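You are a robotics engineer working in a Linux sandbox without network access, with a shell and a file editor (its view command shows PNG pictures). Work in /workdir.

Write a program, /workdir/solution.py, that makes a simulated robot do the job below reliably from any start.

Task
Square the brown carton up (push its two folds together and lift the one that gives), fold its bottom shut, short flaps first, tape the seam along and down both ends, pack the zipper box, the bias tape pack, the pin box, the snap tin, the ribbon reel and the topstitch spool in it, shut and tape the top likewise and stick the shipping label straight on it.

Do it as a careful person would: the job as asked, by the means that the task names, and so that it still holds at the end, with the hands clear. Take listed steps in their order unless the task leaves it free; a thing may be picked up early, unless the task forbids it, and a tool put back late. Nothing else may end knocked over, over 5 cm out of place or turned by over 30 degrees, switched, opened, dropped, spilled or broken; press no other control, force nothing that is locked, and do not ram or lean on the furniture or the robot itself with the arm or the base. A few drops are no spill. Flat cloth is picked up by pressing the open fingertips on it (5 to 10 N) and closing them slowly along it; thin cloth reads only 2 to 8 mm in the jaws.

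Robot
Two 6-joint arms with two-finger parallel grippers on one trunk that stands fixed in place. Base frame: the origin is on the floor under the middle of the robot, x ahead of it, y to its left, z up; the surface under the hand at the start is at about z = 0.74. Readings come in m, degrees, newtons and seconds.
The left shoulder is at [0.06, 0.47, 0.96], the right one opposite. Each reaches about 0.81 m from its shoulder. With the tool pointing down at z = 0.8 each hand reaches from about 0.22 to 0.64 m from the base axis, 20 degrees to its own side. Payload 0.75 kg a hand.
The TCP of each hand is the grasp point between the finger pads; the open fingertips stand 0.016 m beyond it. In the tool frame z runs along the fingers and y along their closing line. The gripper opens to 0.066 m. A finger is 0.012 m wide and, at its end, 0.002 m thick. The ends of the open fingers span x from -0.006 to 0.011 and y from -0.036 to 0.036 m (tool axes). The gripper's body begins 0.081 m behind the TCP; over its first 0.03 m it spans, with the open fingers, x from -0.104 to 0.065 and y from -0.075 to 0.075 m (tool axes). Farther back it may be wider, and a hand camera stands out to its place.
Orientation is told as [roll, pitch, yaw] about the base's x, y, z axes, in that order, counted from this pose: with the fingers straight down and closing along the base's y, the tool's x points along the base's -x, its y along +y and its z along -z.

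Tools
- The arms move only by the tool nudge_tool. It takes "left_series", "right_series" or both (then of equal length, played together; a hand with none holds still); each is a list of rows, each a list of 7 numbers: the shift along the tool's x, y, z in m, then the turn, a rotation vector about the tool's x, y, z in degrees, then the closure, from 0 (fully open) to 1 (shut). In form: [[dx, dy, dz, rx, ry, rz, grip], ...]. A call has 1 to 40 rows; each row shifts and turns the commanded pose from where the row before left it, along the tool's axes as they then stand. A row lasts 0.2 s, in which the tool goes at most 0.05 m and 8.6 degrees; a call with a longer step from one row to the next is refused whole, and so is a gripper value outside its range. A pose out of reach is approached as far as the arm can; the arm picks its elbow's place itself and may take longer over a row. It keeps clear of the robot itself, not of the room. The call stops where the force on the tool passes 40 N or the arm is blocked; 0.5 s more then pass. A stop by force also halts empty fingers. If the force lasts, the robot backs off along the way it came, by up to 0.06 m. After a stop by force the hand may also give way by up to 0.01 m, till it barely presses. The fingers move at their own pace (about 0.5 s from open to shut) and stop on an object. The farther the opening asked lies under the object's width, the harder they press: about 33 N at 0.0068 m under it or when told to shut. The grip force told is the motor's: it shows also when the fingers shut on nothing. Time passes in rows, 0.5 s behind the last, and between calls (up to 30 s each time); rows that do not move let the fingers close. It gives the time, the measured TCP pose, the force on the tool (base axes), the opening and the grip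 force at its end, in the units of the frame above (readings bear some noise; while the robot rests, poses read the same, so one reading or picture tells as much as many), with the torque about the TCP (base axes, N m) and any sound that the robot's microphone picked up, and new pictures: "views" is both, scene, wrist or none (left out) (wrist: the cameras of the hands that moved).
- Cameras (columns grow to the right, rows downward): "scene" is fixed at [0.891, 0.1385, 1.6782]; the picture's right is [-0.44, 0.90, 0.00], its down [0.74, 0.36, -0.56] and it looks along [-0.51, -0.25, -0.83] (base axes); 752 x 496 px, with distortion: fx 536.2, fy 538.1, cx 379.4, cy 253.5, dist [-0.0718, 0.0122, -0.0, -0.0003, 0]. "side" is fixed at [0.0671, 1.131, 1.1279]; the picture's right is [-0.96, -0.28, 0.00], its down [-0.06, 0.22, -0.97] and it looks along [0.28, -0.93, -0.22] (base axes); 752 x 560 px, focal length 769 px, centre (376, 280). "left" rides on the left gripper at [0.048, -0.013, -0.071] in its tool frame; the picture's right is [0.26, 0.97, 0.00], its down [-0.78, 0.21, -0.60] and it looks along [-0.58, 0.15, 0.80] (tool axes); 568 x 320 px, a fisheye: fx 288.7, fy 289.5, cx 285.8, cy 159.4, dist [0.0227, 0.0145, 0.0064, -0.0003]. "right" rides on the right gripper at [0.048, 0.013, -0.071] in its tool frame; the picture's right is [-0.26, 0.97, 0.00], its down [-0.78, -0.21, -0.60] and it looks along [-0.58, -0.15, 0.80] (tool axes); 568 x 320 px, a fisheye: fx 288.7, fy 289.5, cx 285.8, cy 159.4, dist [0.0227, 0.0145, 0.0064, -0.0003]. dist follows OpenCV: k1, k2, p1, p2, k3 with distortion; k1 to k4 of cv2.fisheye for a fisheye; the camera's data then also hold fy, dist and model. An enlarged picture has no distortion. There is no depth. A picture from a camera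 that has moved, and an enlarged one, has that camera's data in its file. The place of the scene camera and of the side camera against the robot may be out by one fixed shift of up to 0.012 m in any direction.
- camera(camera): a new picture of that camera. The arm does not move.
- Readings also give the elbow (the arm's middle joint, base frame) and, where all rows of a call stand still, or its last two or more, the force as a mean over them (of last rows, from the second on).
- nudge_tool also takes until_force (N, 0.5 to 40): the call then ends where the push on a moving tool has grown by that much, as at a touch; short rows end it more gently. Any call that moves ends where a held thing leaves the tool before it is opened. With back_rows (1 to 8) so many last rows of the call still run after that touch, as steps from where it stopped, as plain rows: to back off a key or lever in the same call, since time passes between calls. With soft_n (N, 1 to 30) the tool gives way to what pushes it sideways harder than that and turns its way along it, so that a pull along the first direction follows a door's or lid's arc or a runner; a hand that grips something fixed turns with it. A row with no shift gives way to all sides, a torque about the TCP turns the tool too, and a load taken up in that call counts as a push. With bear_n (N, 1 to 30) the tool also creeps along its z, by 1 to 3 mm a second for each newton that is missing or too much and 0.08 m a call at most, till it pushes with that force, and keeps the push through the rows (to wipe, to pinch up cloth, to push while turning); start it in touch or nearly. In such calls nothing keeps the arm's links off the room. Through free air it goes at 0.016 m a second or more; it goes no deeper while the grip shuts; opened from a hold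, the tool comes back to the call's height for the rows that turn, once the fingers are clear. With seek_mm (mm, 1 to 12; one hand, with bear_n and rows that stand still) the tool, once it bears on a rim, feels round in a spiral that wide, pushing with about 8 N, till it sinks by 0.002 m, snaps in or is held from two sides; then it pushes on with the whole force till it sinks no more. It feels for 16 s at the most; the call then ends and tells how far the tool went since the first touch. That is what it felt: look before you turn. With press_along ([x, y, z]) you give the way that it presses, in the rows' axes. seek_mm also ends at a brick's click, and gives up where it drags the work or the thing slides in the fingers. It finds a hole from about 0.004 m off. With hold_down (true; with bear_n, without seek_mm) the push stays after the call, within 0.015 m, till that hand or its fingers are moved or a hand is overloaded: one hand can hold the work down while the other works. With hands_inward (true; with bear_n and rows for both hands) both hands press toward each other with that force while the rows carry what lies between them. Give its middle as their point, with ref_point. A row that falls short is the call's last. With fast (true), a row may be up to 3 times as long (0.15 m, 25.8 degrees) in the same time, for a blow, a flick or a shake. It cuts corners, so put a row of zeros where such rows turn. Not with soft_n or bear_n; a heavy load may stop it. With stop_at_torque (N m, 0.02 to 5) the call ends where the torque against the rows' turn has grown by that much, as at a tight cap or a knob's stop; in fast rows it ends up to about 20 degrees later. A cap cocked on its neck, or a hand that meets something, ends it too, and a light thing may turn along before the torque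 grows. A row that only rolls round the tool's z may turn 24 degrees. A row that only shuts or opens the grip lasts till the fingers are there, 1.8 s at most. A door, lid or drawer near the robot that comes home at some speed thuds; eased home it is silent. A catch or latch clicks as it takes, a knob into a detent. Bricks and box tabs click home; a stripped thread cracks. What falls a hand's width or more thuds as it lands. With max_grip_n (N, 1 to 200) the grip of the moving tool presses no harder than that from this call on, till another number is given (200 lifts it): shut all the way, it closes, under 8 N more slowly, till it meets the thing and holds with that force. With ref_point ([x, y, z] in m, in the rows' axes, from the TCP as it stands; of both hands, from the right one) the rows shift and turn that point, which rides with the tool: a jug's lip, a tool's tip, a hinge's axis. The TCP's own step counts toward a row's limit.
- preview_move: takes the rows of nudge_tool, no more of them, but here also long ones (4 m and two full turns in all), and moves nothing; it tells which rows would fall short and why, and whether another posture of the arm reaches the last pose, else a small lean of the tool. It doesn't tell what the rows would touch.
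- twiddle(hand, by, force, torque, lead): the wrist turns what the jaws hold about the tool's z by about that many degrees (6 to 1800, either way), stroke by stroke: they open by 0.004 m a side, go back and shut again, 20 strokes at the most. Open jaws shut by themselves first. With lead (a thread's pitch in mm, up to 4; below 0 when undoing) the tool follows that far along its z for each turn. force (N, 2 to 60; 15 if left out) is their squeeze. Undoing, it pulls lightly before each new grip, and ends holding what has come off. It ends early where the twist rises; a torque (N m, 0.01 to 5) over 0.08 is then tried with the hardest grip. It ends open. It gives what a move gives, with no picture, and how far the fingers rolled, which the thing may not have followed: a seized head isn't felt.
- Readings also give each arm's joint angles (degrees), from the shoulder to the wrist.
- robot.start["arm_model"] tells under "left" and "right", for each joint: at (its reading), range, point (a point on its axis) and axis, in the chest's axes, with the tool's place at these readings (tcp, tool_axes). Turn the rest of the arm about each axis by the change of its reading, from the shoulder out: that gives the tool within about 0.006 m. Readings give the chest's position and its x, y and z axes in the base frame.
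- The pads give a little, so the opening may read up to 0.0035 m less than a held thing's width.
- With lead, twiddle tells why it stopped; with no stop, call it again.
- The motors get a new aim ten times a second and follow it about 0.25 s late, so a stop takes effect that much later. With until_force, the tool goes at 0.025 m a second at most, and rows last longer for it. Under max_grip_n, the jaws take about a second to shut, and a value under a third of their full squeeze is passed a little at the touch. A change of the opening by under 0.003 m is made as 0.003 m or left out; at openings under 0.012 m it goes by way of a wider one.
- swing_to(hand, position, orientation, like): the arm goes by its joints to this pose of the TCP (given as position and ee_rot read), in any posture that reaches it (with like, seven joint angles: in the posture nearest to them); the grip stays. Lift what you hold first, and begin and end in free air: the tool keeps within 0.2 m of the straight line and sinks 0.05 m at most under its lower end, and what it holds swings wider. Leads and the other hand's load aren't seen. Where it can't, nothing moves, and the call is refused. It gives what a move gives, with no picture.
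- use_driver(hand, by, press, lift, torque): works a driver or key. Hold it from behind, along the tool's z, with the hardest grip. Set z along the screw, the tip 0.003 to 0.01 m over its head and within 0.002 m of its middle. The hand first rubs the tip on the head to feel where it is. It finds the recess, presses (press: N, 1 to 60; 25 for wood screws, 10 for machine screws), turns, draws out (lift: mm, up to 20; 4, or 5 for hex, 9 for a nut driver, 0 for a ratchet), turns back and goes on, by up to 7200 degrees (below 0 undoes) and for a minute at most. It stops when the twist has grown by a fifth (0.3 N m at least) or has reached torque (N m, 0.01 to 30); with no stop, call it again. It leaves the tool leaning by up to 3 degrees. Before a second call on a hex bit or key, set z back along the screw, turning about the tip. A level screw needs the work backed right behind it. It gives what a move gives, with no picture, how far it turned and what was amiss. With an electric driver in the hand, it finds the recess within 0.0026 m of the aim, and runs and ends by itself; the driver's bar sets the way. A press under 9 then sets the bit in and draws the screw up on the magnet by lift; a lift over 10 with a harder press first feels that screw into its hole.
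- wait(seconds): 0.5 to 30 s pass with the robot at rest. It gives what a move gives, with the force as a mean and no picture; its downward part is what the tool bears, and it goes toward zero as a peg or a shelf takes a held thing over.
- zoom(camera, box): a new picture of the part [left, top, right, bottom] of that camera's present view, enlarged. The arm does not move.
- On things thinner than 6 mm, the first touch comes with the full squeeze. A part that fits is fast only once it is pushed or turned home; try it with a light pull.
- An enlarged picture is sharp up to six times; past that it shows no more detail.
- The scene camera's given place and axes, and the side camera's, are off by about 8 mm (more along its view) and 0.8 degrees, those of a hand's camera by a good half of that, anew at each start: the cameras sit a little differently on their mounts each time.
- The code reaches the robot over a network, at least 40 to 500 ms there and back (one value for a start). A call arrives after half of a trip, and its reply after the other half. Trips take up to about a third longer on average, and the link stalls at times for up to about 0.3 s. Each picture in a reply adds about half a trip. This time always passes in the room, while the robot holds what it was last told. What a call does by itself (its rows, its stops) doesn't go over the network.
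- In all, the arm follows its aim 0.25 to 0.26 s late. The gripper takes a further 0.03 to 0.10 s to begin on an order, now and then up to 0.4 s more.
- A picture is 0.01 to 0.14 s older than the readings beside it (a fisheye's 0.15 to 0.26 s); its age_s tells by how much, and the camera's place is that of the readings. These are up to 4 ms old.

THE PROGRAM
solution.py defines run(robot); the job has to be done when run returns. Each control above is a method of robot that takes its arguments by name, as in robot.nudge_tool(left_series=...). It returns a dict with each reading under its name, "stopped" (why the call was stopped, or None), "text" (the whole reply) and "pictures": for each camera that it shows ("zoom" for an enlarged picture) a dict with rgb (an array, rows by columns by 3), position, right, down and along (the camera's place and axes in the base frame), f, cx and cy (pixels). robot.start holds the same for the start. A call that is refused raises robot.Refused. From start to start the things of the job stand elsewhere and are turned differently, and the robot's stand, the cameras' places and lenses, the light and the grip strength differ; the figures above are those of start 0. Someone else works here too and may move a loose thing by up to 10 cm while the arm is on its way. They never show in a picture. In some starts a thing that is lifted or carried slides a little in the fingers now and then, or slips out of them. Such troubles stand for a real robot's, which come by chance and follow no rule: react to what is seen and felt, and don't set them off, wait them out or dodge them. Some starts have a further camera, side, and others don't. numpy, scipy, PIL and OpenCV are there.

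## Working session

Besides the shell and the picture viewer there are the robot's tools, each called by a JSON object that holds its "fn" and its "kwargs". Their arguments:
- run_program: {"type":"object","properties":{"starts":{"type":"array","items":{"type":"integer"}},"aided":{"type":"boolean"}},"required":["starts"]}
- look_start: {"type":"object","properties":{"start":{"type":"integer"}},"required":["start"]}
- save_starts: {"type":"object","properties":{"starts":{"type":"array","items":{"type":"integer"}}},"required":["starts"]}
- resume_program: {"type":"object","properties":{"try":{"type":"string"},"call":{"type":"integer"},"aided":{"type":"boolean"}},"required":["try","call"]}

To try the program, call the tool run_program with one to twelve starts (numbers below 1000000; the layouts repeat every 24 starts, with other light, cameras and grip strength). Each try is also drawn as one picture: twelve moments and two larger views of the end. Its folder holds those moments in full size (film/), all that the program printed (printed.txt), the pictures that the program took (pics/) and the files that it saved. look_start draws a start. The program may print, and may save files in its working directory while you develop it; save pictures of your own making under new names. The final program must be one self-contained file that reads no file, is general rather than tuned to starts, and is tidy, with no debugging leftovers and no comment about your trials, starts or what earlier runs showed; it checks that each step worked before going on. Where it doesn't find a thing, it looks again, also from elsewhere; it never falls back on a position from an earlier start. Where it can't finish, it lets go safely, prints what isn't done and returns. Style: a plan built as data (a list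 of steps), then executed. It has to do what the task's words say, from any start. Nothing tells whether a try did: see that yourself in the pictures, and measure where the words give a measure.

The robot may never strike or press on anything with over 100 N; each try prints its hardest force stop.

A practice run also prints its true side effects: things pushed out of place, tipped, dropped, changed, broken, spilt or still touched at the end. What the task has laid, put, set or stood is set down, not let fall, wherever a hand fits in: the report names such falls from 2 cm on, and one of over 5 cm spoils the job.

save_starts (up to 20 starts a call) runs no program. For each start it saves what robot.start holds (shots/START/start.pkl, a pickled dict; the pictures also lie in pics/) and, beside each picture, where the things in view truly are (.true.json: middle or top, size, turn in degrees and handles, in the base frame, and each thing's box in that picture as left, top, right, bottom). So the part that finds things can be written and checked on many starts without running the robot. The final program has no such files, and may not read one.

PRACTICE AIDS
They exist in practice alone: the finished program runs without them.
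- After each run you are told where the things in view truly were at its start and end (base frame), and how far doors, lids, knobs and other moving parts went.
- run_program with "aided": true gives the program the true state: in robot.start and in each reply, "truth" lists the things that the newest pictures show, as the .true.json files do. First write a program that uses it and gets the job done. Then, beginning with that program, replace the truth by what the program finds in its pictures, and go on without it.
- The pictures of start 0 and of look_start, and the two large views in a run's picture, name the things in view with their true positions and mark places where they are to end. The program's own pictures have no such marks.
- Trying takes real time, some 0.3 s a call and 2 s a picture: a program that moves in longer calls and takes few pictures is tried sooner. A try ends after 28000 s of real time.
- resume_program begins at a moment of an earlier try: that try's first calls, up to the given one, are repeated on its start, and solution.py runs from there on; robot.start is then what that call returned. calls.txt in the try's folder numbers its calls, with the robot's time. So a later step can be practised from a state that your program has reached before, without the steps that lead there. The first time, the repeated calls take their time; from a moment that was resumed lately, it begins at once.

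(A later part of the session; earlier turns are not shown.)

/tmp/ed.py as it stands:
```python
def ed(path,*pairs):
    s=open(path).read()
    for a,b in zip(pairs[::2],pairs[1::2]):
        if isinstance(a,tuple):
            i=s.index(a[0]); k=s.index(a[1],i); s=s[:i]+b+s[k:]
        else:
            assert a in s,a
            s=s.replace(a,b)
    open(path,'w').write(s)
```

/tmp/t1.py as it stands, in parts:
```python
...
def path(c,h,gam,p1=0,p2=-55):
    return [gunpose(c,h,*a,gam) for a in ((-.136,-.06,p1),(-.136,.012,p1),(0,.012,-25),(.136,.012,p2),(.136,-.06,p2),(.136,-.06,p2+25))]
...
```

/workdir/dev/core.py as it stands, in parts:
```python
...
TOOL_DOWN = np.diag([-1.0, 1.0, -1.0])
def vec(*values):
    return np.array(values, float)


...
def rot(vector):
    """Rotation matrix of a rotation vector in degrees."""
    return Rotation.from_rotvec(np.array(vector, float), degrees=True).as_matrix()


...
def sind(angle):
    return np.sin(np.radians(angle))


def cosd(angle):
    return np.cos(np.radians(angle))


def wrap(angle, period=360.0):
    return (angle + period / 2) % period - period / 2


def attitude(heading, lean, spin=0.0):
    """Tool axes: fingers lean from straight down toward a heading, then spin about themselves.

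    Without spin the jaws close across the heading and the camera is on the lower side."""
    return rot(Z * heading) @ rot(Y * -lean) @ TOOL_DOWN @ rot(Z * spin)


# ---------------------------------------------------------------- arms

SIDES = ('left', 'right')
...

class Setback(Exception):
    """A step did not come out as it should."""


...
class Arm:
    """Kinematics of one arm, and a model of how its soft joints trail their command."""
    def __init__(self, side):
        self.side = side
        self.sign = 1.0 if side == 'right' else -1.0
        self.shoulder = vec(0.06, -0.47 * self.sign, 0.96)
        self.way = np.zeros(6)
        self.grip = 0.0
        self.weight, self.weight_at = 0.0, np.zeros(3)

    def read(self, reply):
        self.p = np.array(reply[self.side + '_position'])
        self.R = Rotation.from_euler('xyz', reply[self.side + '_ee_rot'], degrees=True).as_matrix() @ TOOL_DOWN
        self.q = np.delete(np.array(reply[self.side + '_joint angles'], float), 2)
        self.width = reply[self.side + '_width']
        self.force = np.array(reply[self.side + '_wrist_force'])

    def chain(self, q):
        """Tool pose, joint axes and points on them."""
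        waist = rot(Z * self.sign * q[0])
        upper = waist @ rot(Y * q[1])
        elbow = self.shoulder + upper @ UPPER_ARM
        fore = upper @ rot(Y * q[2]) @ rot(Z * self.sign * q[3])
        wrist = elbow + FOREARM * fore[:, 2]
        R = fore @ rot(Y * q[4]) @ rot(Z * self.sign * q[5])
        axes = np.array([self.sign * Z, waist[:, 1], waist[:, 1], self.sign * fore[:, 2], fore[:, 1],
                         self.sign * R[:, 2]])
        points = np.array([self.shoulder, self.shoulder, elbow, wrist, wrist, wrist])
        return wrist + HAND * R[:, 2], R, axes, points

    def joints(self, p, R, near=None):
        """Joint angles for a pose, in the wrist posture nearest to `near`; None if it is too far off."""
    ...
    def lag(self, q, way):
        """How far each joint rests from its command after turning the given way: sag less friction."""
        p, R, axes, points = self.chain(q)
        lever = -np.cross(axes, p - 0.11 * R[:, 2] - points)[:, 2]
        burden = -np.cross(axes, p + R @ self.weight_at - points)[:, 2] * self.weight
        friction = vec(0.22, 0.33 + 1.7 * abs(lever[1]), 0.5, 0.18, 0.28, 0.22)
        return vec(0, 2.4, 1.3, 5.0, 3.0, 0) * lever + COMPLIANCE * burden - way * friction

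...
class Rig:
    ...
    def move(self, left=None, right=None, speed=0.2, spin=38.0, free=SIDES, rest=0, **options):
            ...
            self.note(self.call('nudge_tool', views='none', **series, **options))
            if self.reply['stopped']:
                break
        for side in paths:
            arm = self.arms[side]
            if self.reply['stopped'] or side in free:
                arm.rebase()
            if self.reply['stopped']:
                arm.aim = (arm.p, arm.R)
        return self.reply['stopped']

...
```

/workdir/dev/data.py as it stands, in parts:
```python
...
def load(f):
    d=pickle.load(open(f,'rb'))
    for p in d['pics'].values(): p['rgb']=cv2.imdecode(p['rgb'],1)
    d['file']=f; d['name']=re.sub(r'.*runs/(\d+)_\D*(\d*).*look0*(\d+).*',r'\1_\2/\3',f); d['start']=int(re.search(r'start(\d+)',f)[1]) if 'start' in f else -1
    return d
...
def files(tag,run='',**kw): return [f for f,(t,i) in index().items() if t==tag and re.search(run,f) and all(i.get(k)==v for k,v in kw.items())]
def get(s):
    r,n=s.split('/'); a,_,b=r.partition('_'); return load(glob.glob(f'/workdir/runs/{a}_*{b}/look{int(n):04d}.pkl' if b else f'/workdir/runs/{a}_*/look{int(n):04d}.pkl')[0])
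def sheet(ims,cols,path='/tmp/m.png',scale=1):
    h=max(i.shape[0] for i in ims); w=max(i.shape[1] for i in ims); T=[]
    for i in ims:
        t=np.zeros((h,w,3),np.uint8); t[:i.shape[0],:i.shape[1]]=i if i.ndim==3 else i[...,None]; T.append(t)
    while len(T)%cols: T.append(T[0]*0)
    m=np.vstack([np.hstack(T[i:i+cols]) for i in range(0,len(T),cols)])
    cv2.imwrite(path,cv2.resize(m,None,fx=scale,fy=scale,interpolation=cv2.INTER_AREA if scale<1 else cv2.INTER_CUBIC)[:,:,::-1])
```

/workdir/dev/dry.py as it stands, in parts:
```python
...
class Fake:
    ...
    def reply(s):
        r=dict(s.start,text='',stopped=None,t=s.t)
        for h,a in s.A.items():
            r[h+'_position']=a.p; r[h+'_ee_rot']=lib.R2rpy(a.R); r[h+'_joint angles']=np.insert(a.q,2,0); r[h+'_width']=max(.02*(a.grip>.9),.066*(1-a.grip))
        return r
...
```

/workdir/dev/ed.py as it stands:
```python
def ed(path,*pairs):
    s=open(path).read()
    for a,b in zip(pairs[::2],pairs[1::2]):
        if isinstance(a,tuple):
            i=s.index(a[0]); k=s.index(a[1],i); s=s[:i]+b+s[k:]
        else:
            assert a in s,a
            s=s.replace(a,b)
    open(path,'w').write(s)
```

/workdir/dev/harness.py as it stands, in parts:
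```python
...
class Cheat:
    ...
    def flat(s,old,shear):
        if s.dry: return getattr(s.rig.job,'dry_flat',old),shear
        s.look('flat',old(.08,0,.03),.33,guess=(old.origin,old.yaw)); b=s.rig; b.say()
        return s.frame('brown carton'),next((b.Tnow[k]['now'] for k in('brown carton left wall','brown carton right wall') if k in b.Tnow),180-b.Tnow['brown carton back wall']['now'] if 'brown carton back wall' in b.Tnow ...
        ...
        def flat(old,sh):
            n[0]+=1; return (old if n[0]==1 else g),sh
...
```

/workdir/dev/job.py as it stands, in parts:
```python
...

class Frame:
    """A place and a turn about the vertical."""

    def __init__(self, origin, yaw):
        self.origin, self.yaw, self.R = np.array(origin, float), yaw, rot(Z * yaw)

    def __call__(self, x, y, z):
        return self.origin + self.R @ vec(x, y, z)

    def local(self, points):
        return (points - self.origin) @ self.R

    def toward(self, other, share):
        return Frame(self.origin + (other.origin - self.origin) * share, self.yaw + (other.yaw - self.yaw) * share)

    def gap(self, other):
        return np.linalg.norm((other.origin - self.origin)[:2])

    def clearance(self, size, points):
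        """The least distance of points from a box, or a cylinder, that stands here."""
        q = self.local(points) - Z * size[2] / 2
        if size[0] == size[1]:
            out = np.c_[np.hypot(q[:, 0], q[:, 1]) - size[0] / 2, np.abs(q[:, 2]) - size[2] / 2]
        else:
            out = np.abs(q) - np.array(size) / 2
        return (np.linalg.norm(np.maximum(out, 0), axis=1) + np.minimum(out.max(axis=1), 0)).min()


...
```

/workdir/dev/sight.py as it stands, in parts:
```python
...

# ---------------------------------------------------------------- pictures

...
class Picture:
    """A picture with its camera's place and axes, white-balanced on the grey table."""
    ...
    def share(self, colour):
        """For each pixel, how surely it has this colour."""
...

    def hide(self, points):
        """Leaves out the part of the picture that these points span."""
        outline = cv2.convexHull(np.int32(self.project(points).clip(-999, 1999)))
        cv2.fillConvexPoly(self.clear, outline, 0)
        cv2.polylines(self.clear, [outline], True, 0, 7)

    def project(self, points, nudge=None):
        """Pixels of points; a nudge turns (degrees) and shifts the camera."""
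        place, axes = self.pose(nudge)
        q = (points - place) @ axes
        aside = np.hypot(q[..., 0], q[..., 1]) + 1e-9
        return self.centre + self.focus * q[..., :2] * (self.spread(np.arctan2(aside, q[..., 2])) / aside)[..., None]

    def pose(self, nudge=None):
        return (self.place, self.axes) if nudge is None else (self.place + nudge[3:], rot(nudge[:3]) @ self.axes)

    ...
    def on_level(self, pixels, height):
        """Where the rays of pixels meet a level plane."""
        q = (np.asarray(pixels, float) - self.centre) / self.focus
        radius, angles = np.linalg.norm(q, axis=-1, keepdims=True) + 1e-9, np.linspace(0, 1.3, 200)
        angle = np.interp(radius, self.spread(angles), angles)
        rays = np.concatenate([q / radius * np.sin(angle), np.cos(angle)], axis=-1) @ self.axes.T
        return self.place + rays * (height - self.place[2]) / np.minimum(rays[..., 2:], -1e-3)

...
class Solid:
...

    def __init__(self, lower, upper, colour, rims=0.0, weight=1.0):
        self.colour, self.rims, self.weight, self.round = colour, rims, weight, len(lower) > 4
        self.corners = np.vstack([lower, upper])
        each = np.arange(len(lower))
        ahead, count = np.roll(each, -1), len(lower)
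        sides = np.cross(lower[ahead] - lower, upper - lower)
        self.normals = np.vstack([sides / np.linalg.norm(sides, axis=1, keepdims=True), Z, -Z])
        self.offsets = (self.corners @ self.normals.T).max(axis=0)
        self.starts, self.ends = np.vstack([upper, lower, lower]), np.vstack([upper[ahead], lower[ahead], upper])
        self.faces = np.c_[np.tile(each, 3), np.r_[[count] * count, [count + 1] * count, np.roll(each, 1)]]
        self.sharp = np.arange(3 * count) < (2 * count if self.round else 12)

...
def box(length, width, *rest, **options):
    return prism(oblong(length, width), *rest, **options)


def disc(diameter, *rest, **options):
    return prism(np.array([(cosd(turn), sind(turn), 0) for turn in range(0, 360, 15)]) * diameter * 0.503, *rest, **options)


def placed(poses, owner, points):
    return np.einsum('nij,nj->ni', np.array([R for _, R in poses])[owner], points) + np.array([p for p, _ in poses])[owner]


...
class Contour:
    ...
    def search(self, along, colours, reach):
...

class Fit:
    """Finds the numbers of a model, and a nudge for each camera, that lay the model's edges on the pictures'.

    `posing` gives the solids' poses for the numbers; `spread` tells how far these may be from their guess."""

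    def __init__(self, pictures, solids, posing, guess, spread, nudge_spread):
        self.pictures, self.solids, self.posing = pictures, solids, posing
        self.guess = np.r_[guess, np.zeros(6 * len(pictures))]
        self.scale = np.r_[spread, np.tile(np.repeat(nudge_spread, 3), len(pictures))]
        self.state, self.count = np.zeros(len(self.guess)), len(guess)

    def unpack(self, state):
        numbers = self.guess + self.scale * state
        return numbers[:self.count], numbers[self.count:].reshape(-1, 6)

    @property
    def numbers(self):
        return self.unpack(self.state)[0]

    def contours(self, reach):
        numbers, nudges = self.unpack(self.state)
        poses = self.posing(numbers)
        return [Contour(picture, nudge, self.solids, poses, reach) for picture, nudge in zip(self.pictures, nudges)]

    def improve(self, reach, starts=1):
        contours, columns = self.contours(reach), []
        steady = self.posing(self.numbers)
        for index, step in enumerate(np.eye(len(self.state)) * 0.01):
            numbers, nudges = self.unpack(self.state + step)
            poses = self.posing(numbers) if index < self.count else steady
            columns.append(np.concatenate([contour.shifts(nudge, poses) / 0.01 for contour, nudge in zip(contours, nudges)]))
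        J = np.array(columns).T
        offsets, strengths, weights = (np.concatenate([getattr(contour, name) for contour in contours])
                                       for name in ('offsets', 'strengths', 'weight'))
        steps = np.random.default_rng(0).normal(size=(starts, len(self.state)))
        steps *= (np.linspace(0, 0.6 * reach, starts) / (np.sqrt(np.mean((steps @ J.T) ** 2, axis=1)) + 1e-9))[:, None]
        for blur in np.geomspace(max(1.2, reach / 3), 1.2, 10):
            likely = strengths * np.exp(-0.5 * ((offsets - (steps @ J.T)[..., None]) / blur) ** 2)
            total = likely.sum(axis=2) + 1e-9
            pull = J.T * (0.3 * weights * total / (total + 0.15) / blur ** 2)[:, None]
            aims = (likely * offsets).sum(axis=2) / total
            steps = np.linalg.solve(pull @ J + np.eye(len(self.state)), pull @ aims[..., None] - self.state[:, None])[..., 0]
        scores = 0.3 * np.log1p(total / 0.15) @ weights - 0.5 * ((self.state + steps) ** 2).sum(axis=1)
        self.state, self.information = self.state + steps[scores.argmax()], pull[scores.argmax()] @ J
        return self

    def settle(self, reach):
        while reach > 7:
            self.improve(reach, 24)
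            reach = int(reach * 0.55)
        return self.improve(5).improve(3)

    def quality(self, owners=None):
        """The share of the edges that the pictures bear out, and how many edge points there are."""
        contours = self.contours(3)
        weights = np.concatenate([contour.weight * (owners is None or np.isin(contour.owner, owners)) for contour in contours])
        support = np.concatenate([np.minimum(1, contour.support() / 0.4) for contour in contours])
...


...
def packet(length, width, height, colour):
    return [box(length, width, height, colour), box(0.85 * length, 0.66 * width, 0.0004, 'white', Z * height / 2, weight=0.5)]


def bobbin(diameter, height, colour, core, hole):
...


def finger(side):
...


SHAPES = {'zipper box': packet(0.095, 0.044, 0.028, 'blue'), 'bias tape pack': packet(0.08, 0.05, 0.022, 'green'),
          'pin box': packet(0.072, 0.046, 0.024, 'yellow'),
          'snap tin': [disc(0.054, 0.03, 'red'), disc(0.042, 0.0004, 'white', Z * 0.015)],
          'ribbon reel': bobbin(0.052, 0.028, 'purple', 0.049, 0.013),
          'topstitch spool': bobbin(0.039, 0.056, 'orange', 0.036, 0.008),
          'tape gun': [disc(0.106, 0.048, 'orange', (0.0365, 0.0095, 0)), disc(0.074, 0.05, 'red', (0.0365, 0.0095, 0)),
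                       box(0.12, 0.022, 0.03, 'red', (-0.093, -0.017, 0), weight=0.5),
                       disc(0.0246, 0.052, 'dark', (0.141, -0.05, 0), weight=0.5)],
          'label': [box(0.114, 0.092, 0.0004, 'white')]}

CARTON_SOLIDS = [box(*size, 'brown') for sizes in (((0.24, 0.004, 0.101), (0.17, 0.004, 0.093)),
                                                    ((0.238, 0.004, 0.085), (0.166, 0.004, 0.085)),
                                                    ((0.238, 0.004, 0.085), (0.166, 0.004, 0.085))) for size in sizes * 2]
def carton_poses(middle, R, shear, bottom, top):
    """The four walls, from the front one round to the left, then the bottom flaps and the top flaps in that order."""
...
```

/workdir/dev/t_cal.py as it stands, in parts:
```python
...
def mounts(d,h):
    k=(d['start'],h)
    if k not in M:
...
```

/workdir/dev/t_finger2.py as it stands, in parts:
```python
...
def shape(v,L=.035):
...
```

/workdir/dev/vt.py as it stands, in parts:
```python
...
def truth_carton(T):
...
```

```bash
cd /workdir/dev; cp -r /workdir/dev /tmp/dev_bak_073
python3 - <<'E'
from ed import ed
ed('core.py',
"        self.way = np.zeros(6)\n","        self.way, self.offsets = np.zeros((2, 6))\n",
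("    def read(self, reply):","    def chain("),'''    def read(self, reply):
        turn = Rotation.from_euler('xyz', reply[self.side + '_ee_rot'], degrees=True)
        self.told = (np.array(reply[self.side + '_position']), turn.as_matrix() @ TOOL_DOWN,
                     np.delete(np.array(reply[self.side + '_joint angles'], float), 2))
        self.p, self.R, self.q = self.corrected(*self.told)
        self.width = reply[self.side + '_width']
        self.force = np.array(reply[self.side + '_wrist_force'])

    def corrected(self, p, R, q):
        """Where the tool and the joints truly are at these readings."""
        read, true = self.chain(q), self.chain(q + self.offsets)
        return p + true[0] - read[0], true[1] @ read[1].T @ R, q + self.offsets

''',
"""rests from its command after turning the given way: sag less friction.""","""rests from its command after turning the given way: offset and sag less friction.""",
"return vec(0, 2.4, 1.3","return self.offsets + vec(0, 2.4, 1.3",
"arm.aim = (arm.p, arm.R)","arm.aim = arm.told[:2]",
("class Frame","zzz") if 0 else "class Setback(Exception):",'''class Setback(Exception):''')
s=open('job.py').read(); i=s.index('class Frame:'); k=s.index('BENCH = '); fr=s[i:k]
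open('job.py','w').write(s[:i]+s[k:])
ed('core.py',"# ---------------------------------------------------------------- arms",fr+"# ---------------------------------------------------------------- arms")
ed('sight.py',
("class Fit:","    @property"),'''class Fit:
    """Finds the numbers of a model, and a nudge for each camera, that lay the model's edges on the pictures'.

    `posing` gives the solids' poses for the numbers; `spread` tells how far these may be from their guess.
    `sway` gives each camera's nudge for further unknowns, which have a spread of one."""

    def __init__(self, pictures, solids, posing, guess, spread, sway):
        self.pictures, self.solids, self.posing = pictures, solids, posing
        self.guess, self.spread, self.sway = np.array(guess, float), np.array(spread, float), np.array(sway)
        self.state, self.count = np.zeros(len(guess) + self.sway.shape[2]), len(guess)

    def unpack(self, state):
        return self.guess + self.spread * state[:self.count], self.sway @ state[self.count:]

''',
("    def improve(","        offsets, strengths, weights"),'''    def slopes(self, contours):
        """How the edges move with each unknown."""
        numbers, nudges = self.unpack(self.state)
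        steady, moved = self.posing(numbers), [self.posing(numbers + step) for step in np.diag(self.spread) * 1e-4]
        blocks = []
        for contour, nudge, sway in zip(contours, nudges, self.sway):
            by_camera = np.array([contour.shifts(nudge + step, steady) for step in np.eye(6) * 1e-4]).T
            blocks.append(np.column_stack([contour.shifts(nudge, poses) for poses in moved] + [by_camera @ sway]))
        return np.vstack(blocks) / 1e-4

    def improve(self, reach, starts=1):
        contours = self.contours(reach)
        J = self.slopes(contours)
''',
"(np.sqrt(np.mean((steps @ J.T) ** 2, axis=1)) + 1e-9)","(np.linalg.norm(steps @ J.T, axis=1) / np.sqrt(len(J) + 1) + 1e-9)",
"'label': [box(0.114, 0.092, 0.0004, 'white')]}","'label': [box(0.114, 0.092, 0.0004, 'white'), box(0.118, 0.12, 0.074, 'dark', (0.026, 0, -0.038), weight=0.3)]}")
E
cat > eyes.py <<'E'
from sight import *
from scipy.linalg import block_diag

# ---------------------------------------------------------------- finding things

TABLE = 0.74
CAMERA_PLAY = np.diag([0.15] * 3 + [0.0007] * 3)
FINGER_HULL = np.concatenate([np.linspace(*pair, 8).reshape(-1, 3) for pair in zip(*(lambda rings: (rings, rings[1:]))(
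    [[(x, y, z) for x in (left, right) for y in (0, thick)] for left, right, thick, z in
     ((-0.003, 0.008, 0.001, 0.016), (-0.01, 0.017, 0.016, -0.019), (-0.022, 0.03, 0.042, -0.065))]))])
BODY_HULL = np.array([(x, y, z) for x in (-0.06, 0.065) for y in (-0.075, 0.075) for z in (-0.07, -0.15, -0.25)])
LEVELS = {'zipper box': 0.014, 'bias tape pack': 0.011, 'pin box': 0.012, 'snap tin': 0.015, 'ribbon reel': 0.014,
          'topstitch spool': 0.028, 'tape gun': 0.029, 'label': 0.075}


class Eyes:
    """Finds things with the hands' cameras. Each good sighting also tells more about the joints' offsets."""

    def __init__(self, rig):
        self.rig, self.mounts, doubts = rig, {}, []
        for side, arm in rig.arms.items():
            self.mounts[side] = self.find_mount(rig.reply['pictures'][side], *arm.told[:2])
            shifts = self.levers(arm, arm.q, arm.p)[3:] / 0.004
            doubts += [np.linalg.cholesky(np.linalg.inv(np.eye(6) / 2.6 ** 2 + shifts.T @ shifts)), 0.4 * np.eye(3)]
        self.errors, self.doubt = np.zeros((2, 9)), block_diag(*doubts)

    @staticmethod
    def find_mount(data, p, R):
        """The camera's place and axes on its hand, from where the open fingers are in its picture."""
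        picture = Picture(data)
        picture.place, picture.axes = (picture.place - p) @ R, R.T @ picture.axes
        fit = Fit([picture], [finger(1), finger(-1)], lambda _: [(np.zeros(3), np.eye(3))] * 2, [], [],
                  [np.diag([0.3] * 3 + [0.004] * 3)]).settle(28)
        return picture.pose(fit.unpack(fit.state)[1][0])

    @staticmethod
    def levers(arm, q, point):
        """How a point of the hand turns and shifts with each joint."""
        axes, points = arm.chain(q)[2:]
        return np.vstack([axes.T, np.radians(np.cross(axes, point - points)).T])

    def take(self, *sides):
        pictures = []
        for side in sides:
            picture, arm = Picture(self.rig.call('camera', camera=side)['pictures'][side]), self.rig.arms[side]
            picture.side, picture.told = side, arm.told
            self.aim(picture)
            for other in self.rig.arms.values():
                hulls = [(FINGER_HULL + Y * other.width / 2) * (1, way, 1) for way in (1, -1)]
                for hull in hulls + [BODY_HULL] * (other is not arm):
                    picture.hide(other.p + hull @ other.R.T)
            pictures.append(picture)
        return pictures

    def aim(self, picture):
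        """Sets a picture's camera by what is now known of the errors. Returns how it sways with their doubt."""
        arm, hand = self.rig.arms[picture.side], SIDES.index(picture.side)
        p, R, q = arm.corrected(*picture.told)
        R = R @ rot(self.errors[hand, 6:])
        picture.place, picture.axes = p + R @ self.mounts[picture.side][0], R @ self.mounts[picture.side][1]
        on_mount = np.vstack([R, np.radians(np.cross(R.T, picture.place - p)).T])
        return np.hstack([self.levers(arm, q, picture.place), on_mount]) @ self.doubt[9 * hand:9 * hand + 9]

    def fit(self, pictures, solids, posing, guess, spread):
        sway = np.hstack([np.vstack([self.aim(picture) for picture in pictures]), block_diag(*[CAMERA_PLAY] * len(pictures))])
        return Fit(pictures, solids, posing, guess, spread, sway.reshape(len(pictures), 6, -1))

    def learn(self, fit):
        shared = slice(fit.count, fit.count + self.errors.size)
        self.errors += (self.doubt @ fit.state[shared]).reshape(2, 9)
        self.doubt = self.doubt @ np.linalg.cholesky(np.linalg.inv(fit.information + np.eye(len(fit.state)))[shared, shared])
        for errors, arm in zip(self.errors, self.rig.arms.values()):
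            arm.offsets = errors[:6].copy()
            arm.p, arm.R, arm.q = arm.corrected(*arm.told)

    # ------------------------------------------------------------ loose things

    def fit_things(self, pictures, places):
        def posing(numbers):
            poses = [(vec(x, y, TABLE + LEVELS[name]), rot(Z * yaw)) for name, (x, y, yaw) in zip(places, numbers.reshape(-1, 3))]
            return [pose for name, pose in zip(places, poses) for _ in SHAPES[name]]

        return self.fit(pictures, [solid for name in places for solid in SHAPES[name]], posing,
                        np.ravel([(*place.origin[:2], place.yaw) for place in places.values()]), (0.015, 0.015, 12) * len(places))

    def patches(self, picture, colour, height):
        """The patches of a colour, laid on a level: their places, lengths and widths."""
        self.aim(picture)
        mask = np.uint8(picture.share(colour) * picture.clear > 0.5)
        outlines = cv2.findContours(cv2.morphologyEx(mask, cv2.MORPH_CLOSE, np.ones((3, 3))), cv2.RETR_EXTERNAL,
                                    cv2.CHAIN_APPROX_NONE)[0]
        for outline in filter(lambda points: len(points) > 14, outlines):
            middle, size, yaw = cv2.minAreaRect(np.float32(picture.on_level(outline[:, 0], height)[:, :2]))
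            yield Frame((*middle, TABLE), wrap(yaw + 90 * (size[1] > size[0]), 180)), max(size), min(size)

    def locate(self, name, pictures):
        """Tries a thing's shape on each patch of its colour. Returns the best place, or None."""
        solid = max(SHAPES[name], key=lambda part: part.marks)
        middle, size = solid.corners.mean(axis=0), np.ptp(solid.corners, axis=0)
        best, best_score, tried = None, 0.0, []
        for picture in pictures:
            for patch, length, width in self.patches(picture, solid.colour, TABLE + LEVELS[name] + middle[2]):
                if not (0.45 * size[:2].max() < length < 1.3 * np.linalg.norm(size) and 0.1 < patch.origin[0] < 0.9):
                    continue
                yaw = wrap(patch.yaw, 90 if name == 'label' else 180)
                guess = Frame(Frame(patch.origin, yaw)(*-middle[:2], 0), yaw)
                if any(guess.gap(other) < 0.006 for other in tried):
                    continue
                near = [other for other in pictures if other.shows(guess.origin)]
                fit = self.fit_things(near or [picture], {name: guess})
                fit.settle(int(0.022 * picture.focus[0] / np.linalg.norm(picture.place - guess.origin)))
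                place, (quality, count) = Frame((*fit.numbers[:2], TABLE), fit.numbers[2]), fit.quality()
                tried.append(guess)
                score = (quality - 0.4) * count / (count + 25)
                if score > best_score:
                    best, best_score = place, score
                    self.last = fit
        return best, best_score

    # ------------------------------------------------------------ the carton

    def fit_flat(self, pictures, flat, shear):
        def posing(numbers):
            x, y, yaw, opened = numbers[:4]
            place = Frame((x, y, TABLE), yaw)
            return carton_poses(place(0.085 * cosd(opened), 0, 0.004 + 0.085 * sind(opened)), place.R @ rot(X * 90), opened,
                                numbers[4:], np.zeros(4))

        return self.fit(pictures, CARTON_SOLIDS, posing, (*flat.origin[:2], flat.yaw, shear, 0, 0, 0, 0),
                        (0.02, 0.02, 5, 6 if shear > 5 else 2, 1, 2, 2, 2))

    def search_flat(self, pictures):
        """Where a plan of the table is brown all over the flat carton's outline and not around it."""
        grid = np.stack([*np.meshgrid(np.arange(0.1, 0.85, 0.005), np.arange(-0.7, 0.4, 0.005), indexing='ij')], axis=-1)
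        points = np.concatenate([grid, np.full((*grid.shape[:2], 1), TABLE + 0.008)], axis=-1)
        plan = sum(picture.read((2 * picture.share('brown') - 1) * picture.clear, picture.project(points))
                   for picture in pictures).clip(-1, 1)
        spread, best = np.stack(np.meshgrid(*[np.arange(-56, 57) * 0.005] * 2, [0], indexing='ij'), axis=-1)[:, :, 0], []
        for yaw in range(-135, -44, 3):
            out = (np.abs(spread @ rot(Z * yaw))[..., :2] - (0.207, 0.134)).max(axis=-1)
            scores = cv2.filter2D(plan, -1, np.float32((out < 0.025) * -np.sign(out) * np.where(out < -0.025, 0.3, 1)))
            best.append((scores.max(), yaw, scores.argmax()))
        _, yaw, index = max(best)
        return Frame(Frame((*grid.reshape(-1, 2)[index], TABLE), yaw)(-0.085, 0, 0), yaw)
E
python3 - <<'E'
from ed import ed
ed('sight.py',
("    def hide(","    def project("),'''    def hide(self, points):
        """Leaves out the part of the picture that these points span."""
        points = points[(points - self.place) @ self.axes[:, 2] > -0.02]
        if len(points):
            outline = cv2.convexHull(np.int32(self.project(points).clip(-999, 1999)))
            cv2.fillConvexPoly(self.clear, outline, 0)
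            cv2.polylines(self.clear, [outline], True, 0, 7)

    def shows(self, point):
        pixel = self.project(point)
        return (pixel > -10).all() and (pixel < np.array(self.clear.shape[::-1]) + 10).all()

''',
"rims=0.0, weight=1.0):\n","rims=0.0, weight=1.0, marks=False):\n        self.marks = marks\n",
"(-0.093, -0.017, 0), weight=0.5)","(-0.093, -0.017, 0), weight=0.5, marks=True)",
"(0.026, 0, -0.038), weight=0.3)","(0.026, 0, -0.038), weight=0.3, marks=True)")
E
cat > replay.py <<'E'
"""offline rig for saved looks"""
from eyes import *
from vt import *
np.set_printoptions(precision=2,suppress=True,linewidth=170)
f_=lambda v:','.join('%d'%round(x) for x in v)
OFF=pickle.load(open('/workdir/dev/st/offsets.pkl','rb'))
class Replay:
    def __init__(s,k):
        s.reply=pickle.load(open(f'/workdir/shots/{k%24}/start.pkl','rb')) if isinstance(k,int) else k; s.arms={h:Arm(h) for h in SIDES}; s.k=k
        for a in s.arms.values(): a.read(s.reply)
        s.left,s.right=s.arms.values()
    def at(s,d):
        s.d=d
        for h,a in s.arms.items():
            r=d['arms'][h]; a.told=r.get('told') or (r['p'],r['R'],r['q']); a.p,a.R,a.q=a.corrected(*a.told); a.width=r['width']
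    def call(s,name,camera): return dict(pictures=s.d['pics'])
def tf(T,n):
    t=T[{'tape gun':'red tape gun','label':'shipping label'}.get(n,n)]; return Frame((*t['centre'][:2],TABLE),t['yaw']+90*(n=='label'))
def diff(a,b,per=360): return 'none' if a is None else f_([*((a.origin-b.origin)[:2]*1000),wrap(a.yaw-b.yaw,per) if per else 0])
def tcperr(rig):
    out=[]
    for h,a in rig.arms.items():
        if (rig.k,h) not in OFF: continue
        for R in (attitude(0,0),attitude(45*a.sign,45)):
            q=a.joints(vec(.43,-.1*a.sign,.8),R); out.append('%.1f'%(np.linalg.norm(a.chain(q+a.offsets)[0]-a.chain(q+OFF[rig.k,h][:6])[0])*1000))
    return ' '.join(out)
E
cat > t_survey.py <<'E'
from replay import *
import time
seen=set()
for run in sorted({f.split('/')[3] for f in files('survey')},reverse=True):
    D=[load(f) for f in files('survey',run+'/')]; k=D[0]['start']
    if k in seen or len(D)<3: continue
    seen.add(k); t0=time.time(); rig=Replay(k); E=Eyes(rig); P=[]
    T={}
    for d in D: rig.at(d); P+=E.take(*SIDES); T.update(d['Tall'])
    e0=tcperr(rig); g=E.search_flat(P); F=E.fit_flat(P,g,2).settle(30); E.learn(F)
    print(k,'guess',diff(g,tf(T,'brown carton')),'fit',diff(Frame((*F.numbers[:2],0),F.numbers[2]),tf(T,'brown carton')),'sh %.1f'%F.numbers[3],np.round(F.quality(),2),'tcp',e0,'->',tcperr(rig))
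    places={}; out=''
    for n in LEVELS:
        f,sc=E.locate(n,P); out+=f' {n[:3]} {diff(f,tf(T,n),180*(n not in("snap tin","ribbon reel","topstitch spool")))} {sc:.2f} |'
        if f: places[n]=f
    F=E.fit_things(P,places).settle(8); E.learn(F); print('   ',out); print('    joint',' | '.join(diff(Frame((x,y,0),w),tf(T,n),180*(n not in("snap tin","ribbon reel","topstitch spool"))) for n,(x,y,w) in zip(places,F.numbers.reshape(-1,3))),'tcp',tcperr(rig),'%.1fs'%(time.time()-t0))
E
export OMP_NUM_THREADS=1 OPENBLAS_NUM_THREADS=1; python3 t_survey.py
```

```text
9 guess 6,5,0 fit 2,-1,0 sh 1.8 [  0.9 347. ] tcp 2.1 10.2 3.6 7.9 -> 1.4 3.8 8.5 10.4
     zip 2,-1,0 0.48 | bia 2,-1,0 0.32 | pin 2,0,-1 0.29 | sna 4,-3,0 0.38 | rib 1,-1,0 0.30 | top -1,1,0 0.20 | tap -2,-2,0 0.36 | lab -3,58,-3 0.02 |
    joint 1,-1,0 | 1,-2,0 | 0,-2,-1 | 2,-4,0 | 1,-2,0 | 1,-1,0 | 0,-4,0 | -3,58,-3 tcp 2.2 7.1 7.5 9.6 2.1s
6 guess 21,-16,2 fit 0,-8,-2 sh 2.4 [  0.91 441.4 ] tcp 4.4 9.2 1.2 19.2 -> 4.1 4.6 3.4 5.2
     zip 3,-2,-1 0.40 | bia 3,-3,0 0.42 | pin 3,0,-1 0.36 | sna 6,-4,0 0.40 | rib 4,-8,0 0.25 | top 3,-2,0 0.15 | tap -7,-5,-1 0.29 | lab none 0.00 |
    joint 4,1,-1 | 2,-1,0 | 1,0,-1 | 5,-1,0 | 2,-3,0 | 3,0,0 | -4,-3,-1 tcp 4.6 7.1 2.2 1.9 2.3s
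20 guess 4,3,-2 fit 1,2,0 sh 2.8 [  0.89 433.6 ] tcp 4.9 13.7 3.0 8.4 -> 1.9 8.5 2.5 3.4
     zip 2,2,-1 0.42 | bia 3,4,0 0.36 | pin 2,1,0 0.35 | sna 2,3,0 0.39 | rib 0,2,0 0.28 | top 0,3,0 0.20 | tap 2,0,0 0.38 | lab 0,2,0 0.44 |
    joint 0,4,-1 | 2,2,0 | 1,1,-1 | 1,2,0 | 1,3,0 | 1,2,0 | 0,-2,0 | 1,1,0 tcp 3.7 8.0 1.1 0.6 2.5s
2 guess 8,-27,-3 fit 4,2,0 sh 2.0 [  0.88 463.8 ] tcp 7.8 28.5 8.4 6.9 -> 7.0 10.9 1.2 3.5
     zip -3,0,1 0.41 | bia 4,-1,0 0.37 | pin 1,0,1 0.35 | sna -2,3,0 0.43 | rib 0,2,0 0.26 | top -3,1,0 0.20 | tap 8,1,0 0.34 | lab 168,-931,-2 0.01 |
    joint -4,2,1 | -1,2,0 | 0,1,1 | -2,5,0 | 0,4,0 | -1,3,0 | 9,2,1 | 168,-919,-1 tcp 2.4 5.7 1.2 5.9 2.4s
16 guess 2,-5,-3 fit 9,7,0 sh 2.0 [  0.9 363.4] tcp 4.2 8.7 9.7 13.9 -> 4.4 2.9 3.9 6.2
     zip 6,4,0 0.33 | bia 6,4,0 0.41 | pin 8,7,0 0.42 | sna 6,3,0 0.44 | rib 6,8,0 0.30 | top 7,7,0 0.16 | tap 9,5,0 0.37 | lab none 0.00 |
    joint 6,2,0 | 7,3,0 | 8,4,0 | 7,4,0 | 9,3,0 | 10,4,0 | 10,1,0 tcp 5.5 9.6 5.2 4.9 2.5s
13 guess 4,-5,3 fit 1,2,0 sh 2.5 [  0.87 344.8 ] tcp 5.5 10.8 1.5 5.8 -> 6.9 9.1 3.3 3.2
     zip -2,3,0 0.40 | bia -1,2,0 0.43 | pin -1,2,0 0.26 | sna -1,3,0 0.37 | rib -6,3,0 0.23 | top -5,2,0 0.16 | tap 4,2,1 0.36 | lab none 0.00 |
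    joint -3,3,0 | -1,3,0 | -2,1,0 | -1,3,0 | -2,4,0 | -2,4,0 | 3,-1,0 tcp 4.0 3.8 2.0 1.6 2.2s
4 guess -29,29,17 fit -3,3,1 sh 1.6 [  0.77 406.4 ] tcp 3.2 4.4 1.8 13.0 -> 3.7 5.3 6.3 9.7
     zip -1,0,0 0.41 | bia -2,2,0 0.20 | pin -1,0,0 0.30 | sna -1,0,0 0.34 | rib -3,3,0 0.21 | top -2,1,0 0.12 | tap 5,2,1 0.43 | lab -369,120,18 0.03 |
    joint -2,2,0 | 0,-1,0 | -1,0,0 | -1,0,0 | 1,-1,0 | 0,0,0 | 3,-2,1 | -368,119,18 tcp 0.4 0.8 3.4 7.9 2.5s
10 guess 2,14,-1 fit 4,0,0 sh 2.9 [  0.85 363.4 ] tcp 4.4 17.0 0.4 10.6 -> 5.8 9.5 2.6 5.4
     zip 4,-3,0 0.45 | bia 3,-2,0 0.37 | pin 4,-1,0 0.41 | sna 3,-2,0 0.32 | rib 3,-2,0 0.20 | top 1,-3,0 0.14 | tap 5,-2,0 0.37 | lab none 0.00 |
    joint 4,-3,1 | 4,-3,0 | 5,-2,0 | 3,-3,0 | 4,-4,0 | 3,-3,0 | 4,-5,0 tcp 5.4 14.1 2.7 6.1 2.2s
0 guess -5,4,1 fit 2,3,0 sh 3.0 [  0.89 333.  ] tcp 5.3 9.2 1.6 6.0 -> 5.3 9.1 2.1 3.9
     zip -3,2,1 0.38 | bia 0,2,1 0.43 | pin -1,3,0 0.39 | sna -1,3,0 0.39 | rib -4,13,0 0.09 | top -6,4,0 0.19 | tap 9,4,1 0.36 | lab none 0.00 |
    joint -5,3,1 | -2,2,1 | -2,4,0 | -2,4,0 | -2,2,0 | -4,5,0 | 8,3,1 tcp 3.2 5.4 1.0 2.0 2.2s
23 guess -8,20,-3 fit -6,2,0 sh 1.9 [  0.91 415.  ] tcp 2.7 4.1 6.4 6.7 -> 4.5 5.8 6.9 7.9
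     zip -3,1,-1 0.43 | bia -3,1,0 0.44 | pin 0,2,2 0.33 | sna -1,1,0 0.39 | rib -3,0,0 0.23 | top -3,1,0 0.20 | tap -6,-2,0 0.39 | lab -6,0,0 0.44 |
    joint -4,1,-1 | -4,0,0 | -2,2,2 | -3,2,0 | -3,1,0 | -3,1,0 | -6,-3,0 | -4,-1,0 tcp 3.5 5.1 7.0 7.9 2.1s
```

```bash
cd /workdir/dev; python3 - <<'E'
from ed import ed
ed('eyes.py',
"wrap(patch.yaw, 90 if name == 'label' else 180)","patch.yaw",
"""                yaw = patch.yaw
                guess = Frame(Frame(patch.origin, yaw)(*-middle[:2], 0), yaw)
""","""                guess = Frame(patch(*-middle[:2], 0), patch.yaw)
""")
s=open('eyes.py').read(); s=s[:s.index("    def search_flat(")]+'''    def search(self, pictures, colour, height, pattern, yaws):
        """Slides and turns a pattern of weights over a plan of where a colour is. Returns where it matches best."""
        def grid(xs, ys, z):
            return np.stack(np.meshgrid(xs, ys, [z], indexing='ij'), axis=-1)[:, :, 0]

        points, plan = grid(np.arange(0.1, 0.85, 0.005), np.arange(-0.7, 0.5, 0.005), TABLE + height), 0
        for picture in pictures:
            self.aim(picture)
            plan += picture.read((2 * picture.share(colour) - 1) * picture.clear, picture.project(points))
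        around = grid(*[np.arange(-66, 67) * 0.005] * 2, 0)
        scores = np.array([cv2.filter2D(plan.clip(-1, 1), -1, np.float32(pattern(around @ rot(Z * yaw)))) for yaw in yaws])
        turn, row, column = np.unravel_index(scores.argmax(), scores.shape)
        return Frame((*points[row, column, :2], TABLE), yaws[turn])

    def search_flat(self, pictures):
        def pattern(points):
            out = beyond(points, 0.085, 0.207, 0.134)
            return np.select([out < -0.025, out < 0, out < 0.025], [0.3, 1, -1])

        return self.search(pictures, 'brown', 0.008, pattern, range(-135, -44, 3))

    def search_label(self, pictures):
        def pattern(points):
            return np.select([beyond(points, 0, 0.057, 0.046) < 0, beyond(points, 0.026, 0.059, 0.06) < 0], [-0.5, 1])

        return self.search(pictures, 'dark', LEVELS['label'], pattern, range(-42, 43, 6))
'''
s=s.replace('class Eyes:','''def beyond(points, middle, half_length, half_width):
    """How far points lie outside an oblong whose middle is on the x axis."""
    return np.maximum(np.abs(points[..., 0] - middle) - half_length, np.abs(points[..., 1]) - half_width)


class Eyes:''')
open('eyes.py','w').write(s)
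ed('sight.py',"weight=0.3, marks=True","weight=0.3")
ed('t_survey.py',"f,sc=E.locate(n,P);","f,sc=E.locate(n,P) if n!='label' else (E.search_label(P),0);",".settle(8)",".settle(12)")
E
cat > t_dims.py <<'E'
"""with truth-calibrated cameras: mean signed edge offset (mm, + = picture edge outside the model) per solid and edge"""
from replay import *
import collections,sys
acc=collections.defaultdict(list)
for tag in ('flat','carton','item','survey','gun'):
  for f in files(tag,'07[23]')[::2]:
    d=load(f); k=d['start']; rig=Replay(k); E=Eyes(rig); T=d['T']
    if d['info'].get('state') in('both held','packing'): continue
    E.errors=np.array([np.r_[OFF[k,h][:6],OFF[k,h][6:9]] for h in SIDES]); E.doubt*=.15
    for h,a in rig.arms.items(): a.offsets=OFF[k,h][:6]
    rig.at(d); P=E.take(*[h for h in SIDES if h in d['pics']])
    if tag in('flat','carton'):
        if 'brown carton' not in T: continue
        c=truth_carton({**d['Tall'],**T}); so=CARTON_SOLIDS; names=[('flat' if c[2]<5 else 'carton',i) for i in range(12)]
        F=E.fit(P,so,lambda m:carton_poses(c[0]+m[:3]*(1,1,0),rot(Z*m[2])@c[1],c[2]+m[3],c[3]+m[4:8],c[4]+m[8:12]),np.zeros(12),[.0003,.0003,.3,.3]+[.5]*8).settle(10)
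    else:
        pl={n:tf(T,n) for n in LEVELS if (t:=T.get({'tape gun':'red tape gun','label':'shipping label'}.get(n,n))) and t['tilt']==0 and t['foot_top_z'][0]<(.742 if n!='label' else .82)}
        if not pl: continue
        F=E.fit_things(P,pl); F.spread*=.025; F.settle(10); names=[(n,i) for n in pl for i in range(len(SHAPES[n]))]; so=F.solids
    if F.quality()[0]<.6: continue
    po=F.posing(F.numbers)
    for c in F.contours(5):
        if not len(c.owner): continue
        j=(c.strengths*np.exp(-c.offsets**2/18)).argmax(1); i=np.arange(len(j)); off,st=c.offsets[i,j],c.strengths[i,j]
        mm=off*np.linalg.norm(placed(po,c.owner,c.local)-c.picture.place,axis=1)/290*1000
        for o,l,m,s,fr in zip(c.owner,c.local,mm,st,c.free):
            S=so[o]; u=np.abs(l-S.corners.mean(0))/(np.ptp(S.corners,axis=0)/2); sg=np.sign(l-S.corners.mean(0))
            key=('top' if u[2]>.99 and sg[2]>0 else 'bot' if u[2]>.99 else 'side') if S.round else ''.join('xyz'[a]+('+-'[int(sg[a]<0)] if a==2 or len(so)==12 and a==0 else '') for a in range(3) if u[a]>.99 and not(len(so)==12 and a==1))
            if s>.25 and (fr or len(so)!=12): acc[names[o],key].append(m)
last=None
for (n,key),v in sorted(acc.items()):
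    if len(v)>40:
        if n!=last: print('\n',n,end=': '); last=n
        print(f'{key} {np.median(v):.1f}({len(v)})',end=' ')
E
export OMP_NUM_THREADS=1 OPENBLAS_NUM_THREADS=1; python3 t_survey.py | grep -o 'lab.*\|[^|]*tcp.*s$' | paste - - & python3 t_dims.py; wait
```

```text
lab -254,-144,-4 0.00 |	 -251,-139,1 tcp 2.8 7.2 7.9 10.1 1.8s
lab -227,-108,1 0.00 |	 -227,-102,1 tcp 4.6 9.0 1.9 1.9 1.8s
lab -142,0,-9 0.00 |	 -137,-3,-4 tcp 5.1 8.3 1.0 0.8 1.8s
lab -7,5,0 0.00 |	 -2,6,1 tcp 2.6 5.8 1.7 6.0 1.9s
lab -132,5,0 0.00 |	 -132,6,1 tcp 5.3 8.5 5.3 5.2 1.9s
lab -142,10,0 0.00 |	 -142,7,0 tcp 3.5 3.4 2.2 2.1 1.8s
lab -7,5,0 0.00 |	 0,0,-1 tcp 1.5 3.4 3.3 7.6 2.3s
lab -311,-166,8 0.00 |	 -315,-167,9 tcp 5.5 14.7 2.6 5.6 1.7s
lab -145,25,6 0.00 |	 -150,38,2 tcp 3.9 6.6 1.0 2.0 1.7s
lab -7,0,0 0.00 |	 -4,-1,0 tcp 3.5 5.2 6.9 7.8 1.6s

 ('bias tape pack', 0): xy -0.8(140) xz+ -0.6(141) xz- -0.7(158) yz+ -0.5(302) yz- -0.9(170) 
 ('bias tape pack', 1): xz+ 0.5(102) xz- 0.7(98) yz+ -1.7(246) yz- -1.7(158) 
 ('carton', 0): x+ 0.3(225) x- 0.1(257) z+ -0.3(74) 
 ('carton', 1): x+ -0.1(57) x- -0.4(196) z+ -0.0(117) 
 ('carton', 2): x+ -0.4(137) x- -0.1(141) z+ -0.2(153) z- 0.0(84) 
 ('carton', 3): x+ -0.4(299) x- 0.8(73) z+ -0.8(76) 
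 ('carton', 4): x+ -1.0(272) x- -1.2(162) z+ -0.1(370) z- 0.0(108) 
 ('carton', 5): z+ -0.2(324) z- 0.1(192) 
 ('carton', 6): x+ -0.2(107) x- -0.9(280) z+ -0.0(666) z- 0.2(255) 
 ('carton', 7): x+ -1.0(105) z- 0.3(46) 
 ('carton', 8): x+ -0.3(179) z- -0.0(199) 
 ('carton', 9): x- -0.4(132) z- -0.0(97) 
 ('carton', 10): x+ -1.5(87) x- -1.3(103) z+ -0.1(48) z- 0.1(327) 
 ('carton', 11): x+ -0.6(52) z- -0.1(84) 
 ('flat', 0): x- 0.9(217) 
 ('flat', 2): x- 0.4(264) 
 ('flat', 3): x+ 1.2(249) 
 ('flat', 4): x- -2.0(95) z+ 0.1(641) 
 ('flat', 5): z+ -0.4(54) 
 ('flat', 6): x- -1.3(130) z+ -0.0(494) 
 ('flat', 7): x+ -0.7(185) 
 ('flat', 8): x- -1.9(169) z- 0.4(123) 
 ('flat', 10): x- -1.7(296) z- 0.0(1095) 
 ('flat', 11): x+ -1.3(315) z- 0.0(750) 
 ('label', 0): xz+ 0.3(577) xz- 0.3(655) yz+ 0.6(910) yz- 0.1(457) 
 ('label', 1): xy -1.7(359) xz+ -1.9(350) xz- 0.8(625) yz+ -1.7(386) yz- 0.1(611) 
 ('pin box', 0): xy -0.3(320) xz+ -0.6(183) xz- -0.3(297) yz+ -0.3(571) yz- -0.0(332) 
 ('pin box', 1): xz+ -0.0(199) xz- 0.4(196) yz+ -0.8(484) yz- -1.1(350) 
 ('ribbon reel', 0): bot -0.4(449) side 0.4(121) 
 ('ribbon reel', 1): top -0.4(363) 
 ('ribbon reel', 2): bot 0.8(508) side 0.6(59) top 0.6(544) 
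 ('ribbon reel', 3): bot 0.8(111) 
 ('snap tin', 0): bot -1.5(280) side -1.0(194) top -0.7(191) 
 ('snap tin', 1): bot 0.5(260) side 0.3(45) top 0.4(243) 
 ('tape gun', 0): side -0.5(45) top 0.9(107) 
 ('tape gun', 1): top -0.7(112) 
 ('tape gun', 3): bot 0.9(55) side -0.0(45) top -0.7(96) 
 ('topstitch spool', 0): bot -1.0(246) side 0.3(167) 
 ('topstitch spool', 1): top -0.6(189) 
 ('topstitch spool', 2): bot 0.3(239) top 0.7(304) 
 ('zipper box', 0): xy -0.7(116) xz+ -0.5(116) xz- -0.4(70) yz+ -0.3(324) yz- -0.9(108) 
 ('zipper box', 1): xz+ 1.1(85) xz- 0.7(53) yz+ -1.3(235) yz- -1.8(144) 
```

```bash
cd /workdir/dev; python3 - <<'E'
from ed import ed
ed('sight.py',"0.85 * length, 0.66 * width","0.865 * length, 0.605 * width",
"disc(0.054, 0.03, 'red'), disc(0.042,","disc(0.0525, 0.03, 'red'), disc(0.043,",
"bobbin(0.052, 0.028, 'purple', 0.049, 0.013)","bobbin(0.0533, 0.028, 'purple', 0.049, 0.0125)",
"bobbin(0.039, 0.056, 'orange', 0.036, 0.008)","bobbin(0.04, 0.056, 'orange', 0.036, 0.007)",
"(0.238, 0.004, 0.085), (0.166,","(0.2355, 0.004, 0.085), (0.164,",
"box(0.118, 0.12, 0.074,","box(0.116, 0.117, 0.072,","(0.026, 0, -0.038)","(0.026, 0, -0.039)")
E
cat > /tmp/t.py <<'E'
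import sys; sys.path.insert(0,'/workdir/dev')
from replay import *
seen=set(); ims=[]
for run in sorted({f.split('/')[3] for f in files('survey')},reverse=True):
    D=[load(f) for f in files('survey',run+'/')]; k=D[0]['start']
    if k in seen or len(D)<3: continue
    seen.add(k); rig=Replay(k); E=Eyes(rig)
    for h,a in rig.arms.items(): a.offsets=OFF[k,h][:6]
    rig.at(D[1]); P=E.take('left')[0]; L=tf(D[2]['Tall'],'label'); rgb=P.data['rgb'].reshape(-1,3); g=rgb[(rgb.min(1)>60)&(rgb.min(1)>.8*rgb.max(1))]
    px=P.project(np.array([L(.07,0,.075),L(.03,.053,.075),L(.0,0.02,.075),L(-.1,0,0)])); print(k,np.median(g),P.read(P.value,px).round(),P.read(P.saturation,px).round(2),P.value[P.clear<.5].mean().round())
    ims.append(np.hstack([P.data['rgb'][60:280,150:400],np.uint8(np.dstack([P.share('dark'),P.share('white'),P.clear*.5])*255)[60:280,150:400]]))
sheet(ims[:9],3,scale=.8)
E
python3 /tmp/t.py
```

```text
9 154.0 [ 75.  65. 246. 150.] [0.11 0.09 0.07 0.  ] 61.0
6 169.0 [ 85.  87. 267. 178.] [0.09 0.09 0.1  0.02] 50.0
20 139.0 [ 65.  72. 193. 119.] [0.14 0.11 0.03 0.  ] 47.0
2 155.0 [ 77.  76. 247. 154.] [0.13 0.12 0.02 0.01] 51.0
16 167.0 [ 80.  86. 224. 138.] [0.12 0.1  0.02 0.02] 67.0
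13 176.0 [ 90.  98. 233. 169.] [0.1  0.08 0.07 0.01] 64.0
4 150.0 [ 71.  75. 241. 167.] [0.13 0.14 0.03 0.03] 48.0
10 147.0 [ 68.  63. 233. 189.] [0.12 0.11 0.02 0.09] 53.0
0 181.0 [ 92.  84. 237. 173.] [0.11 0.06 0.09 0.  ] 73.0
23 135.0 [ 64.  66. 223. 127.] [0.13 0.12 0.02 0.02] 49.0
```

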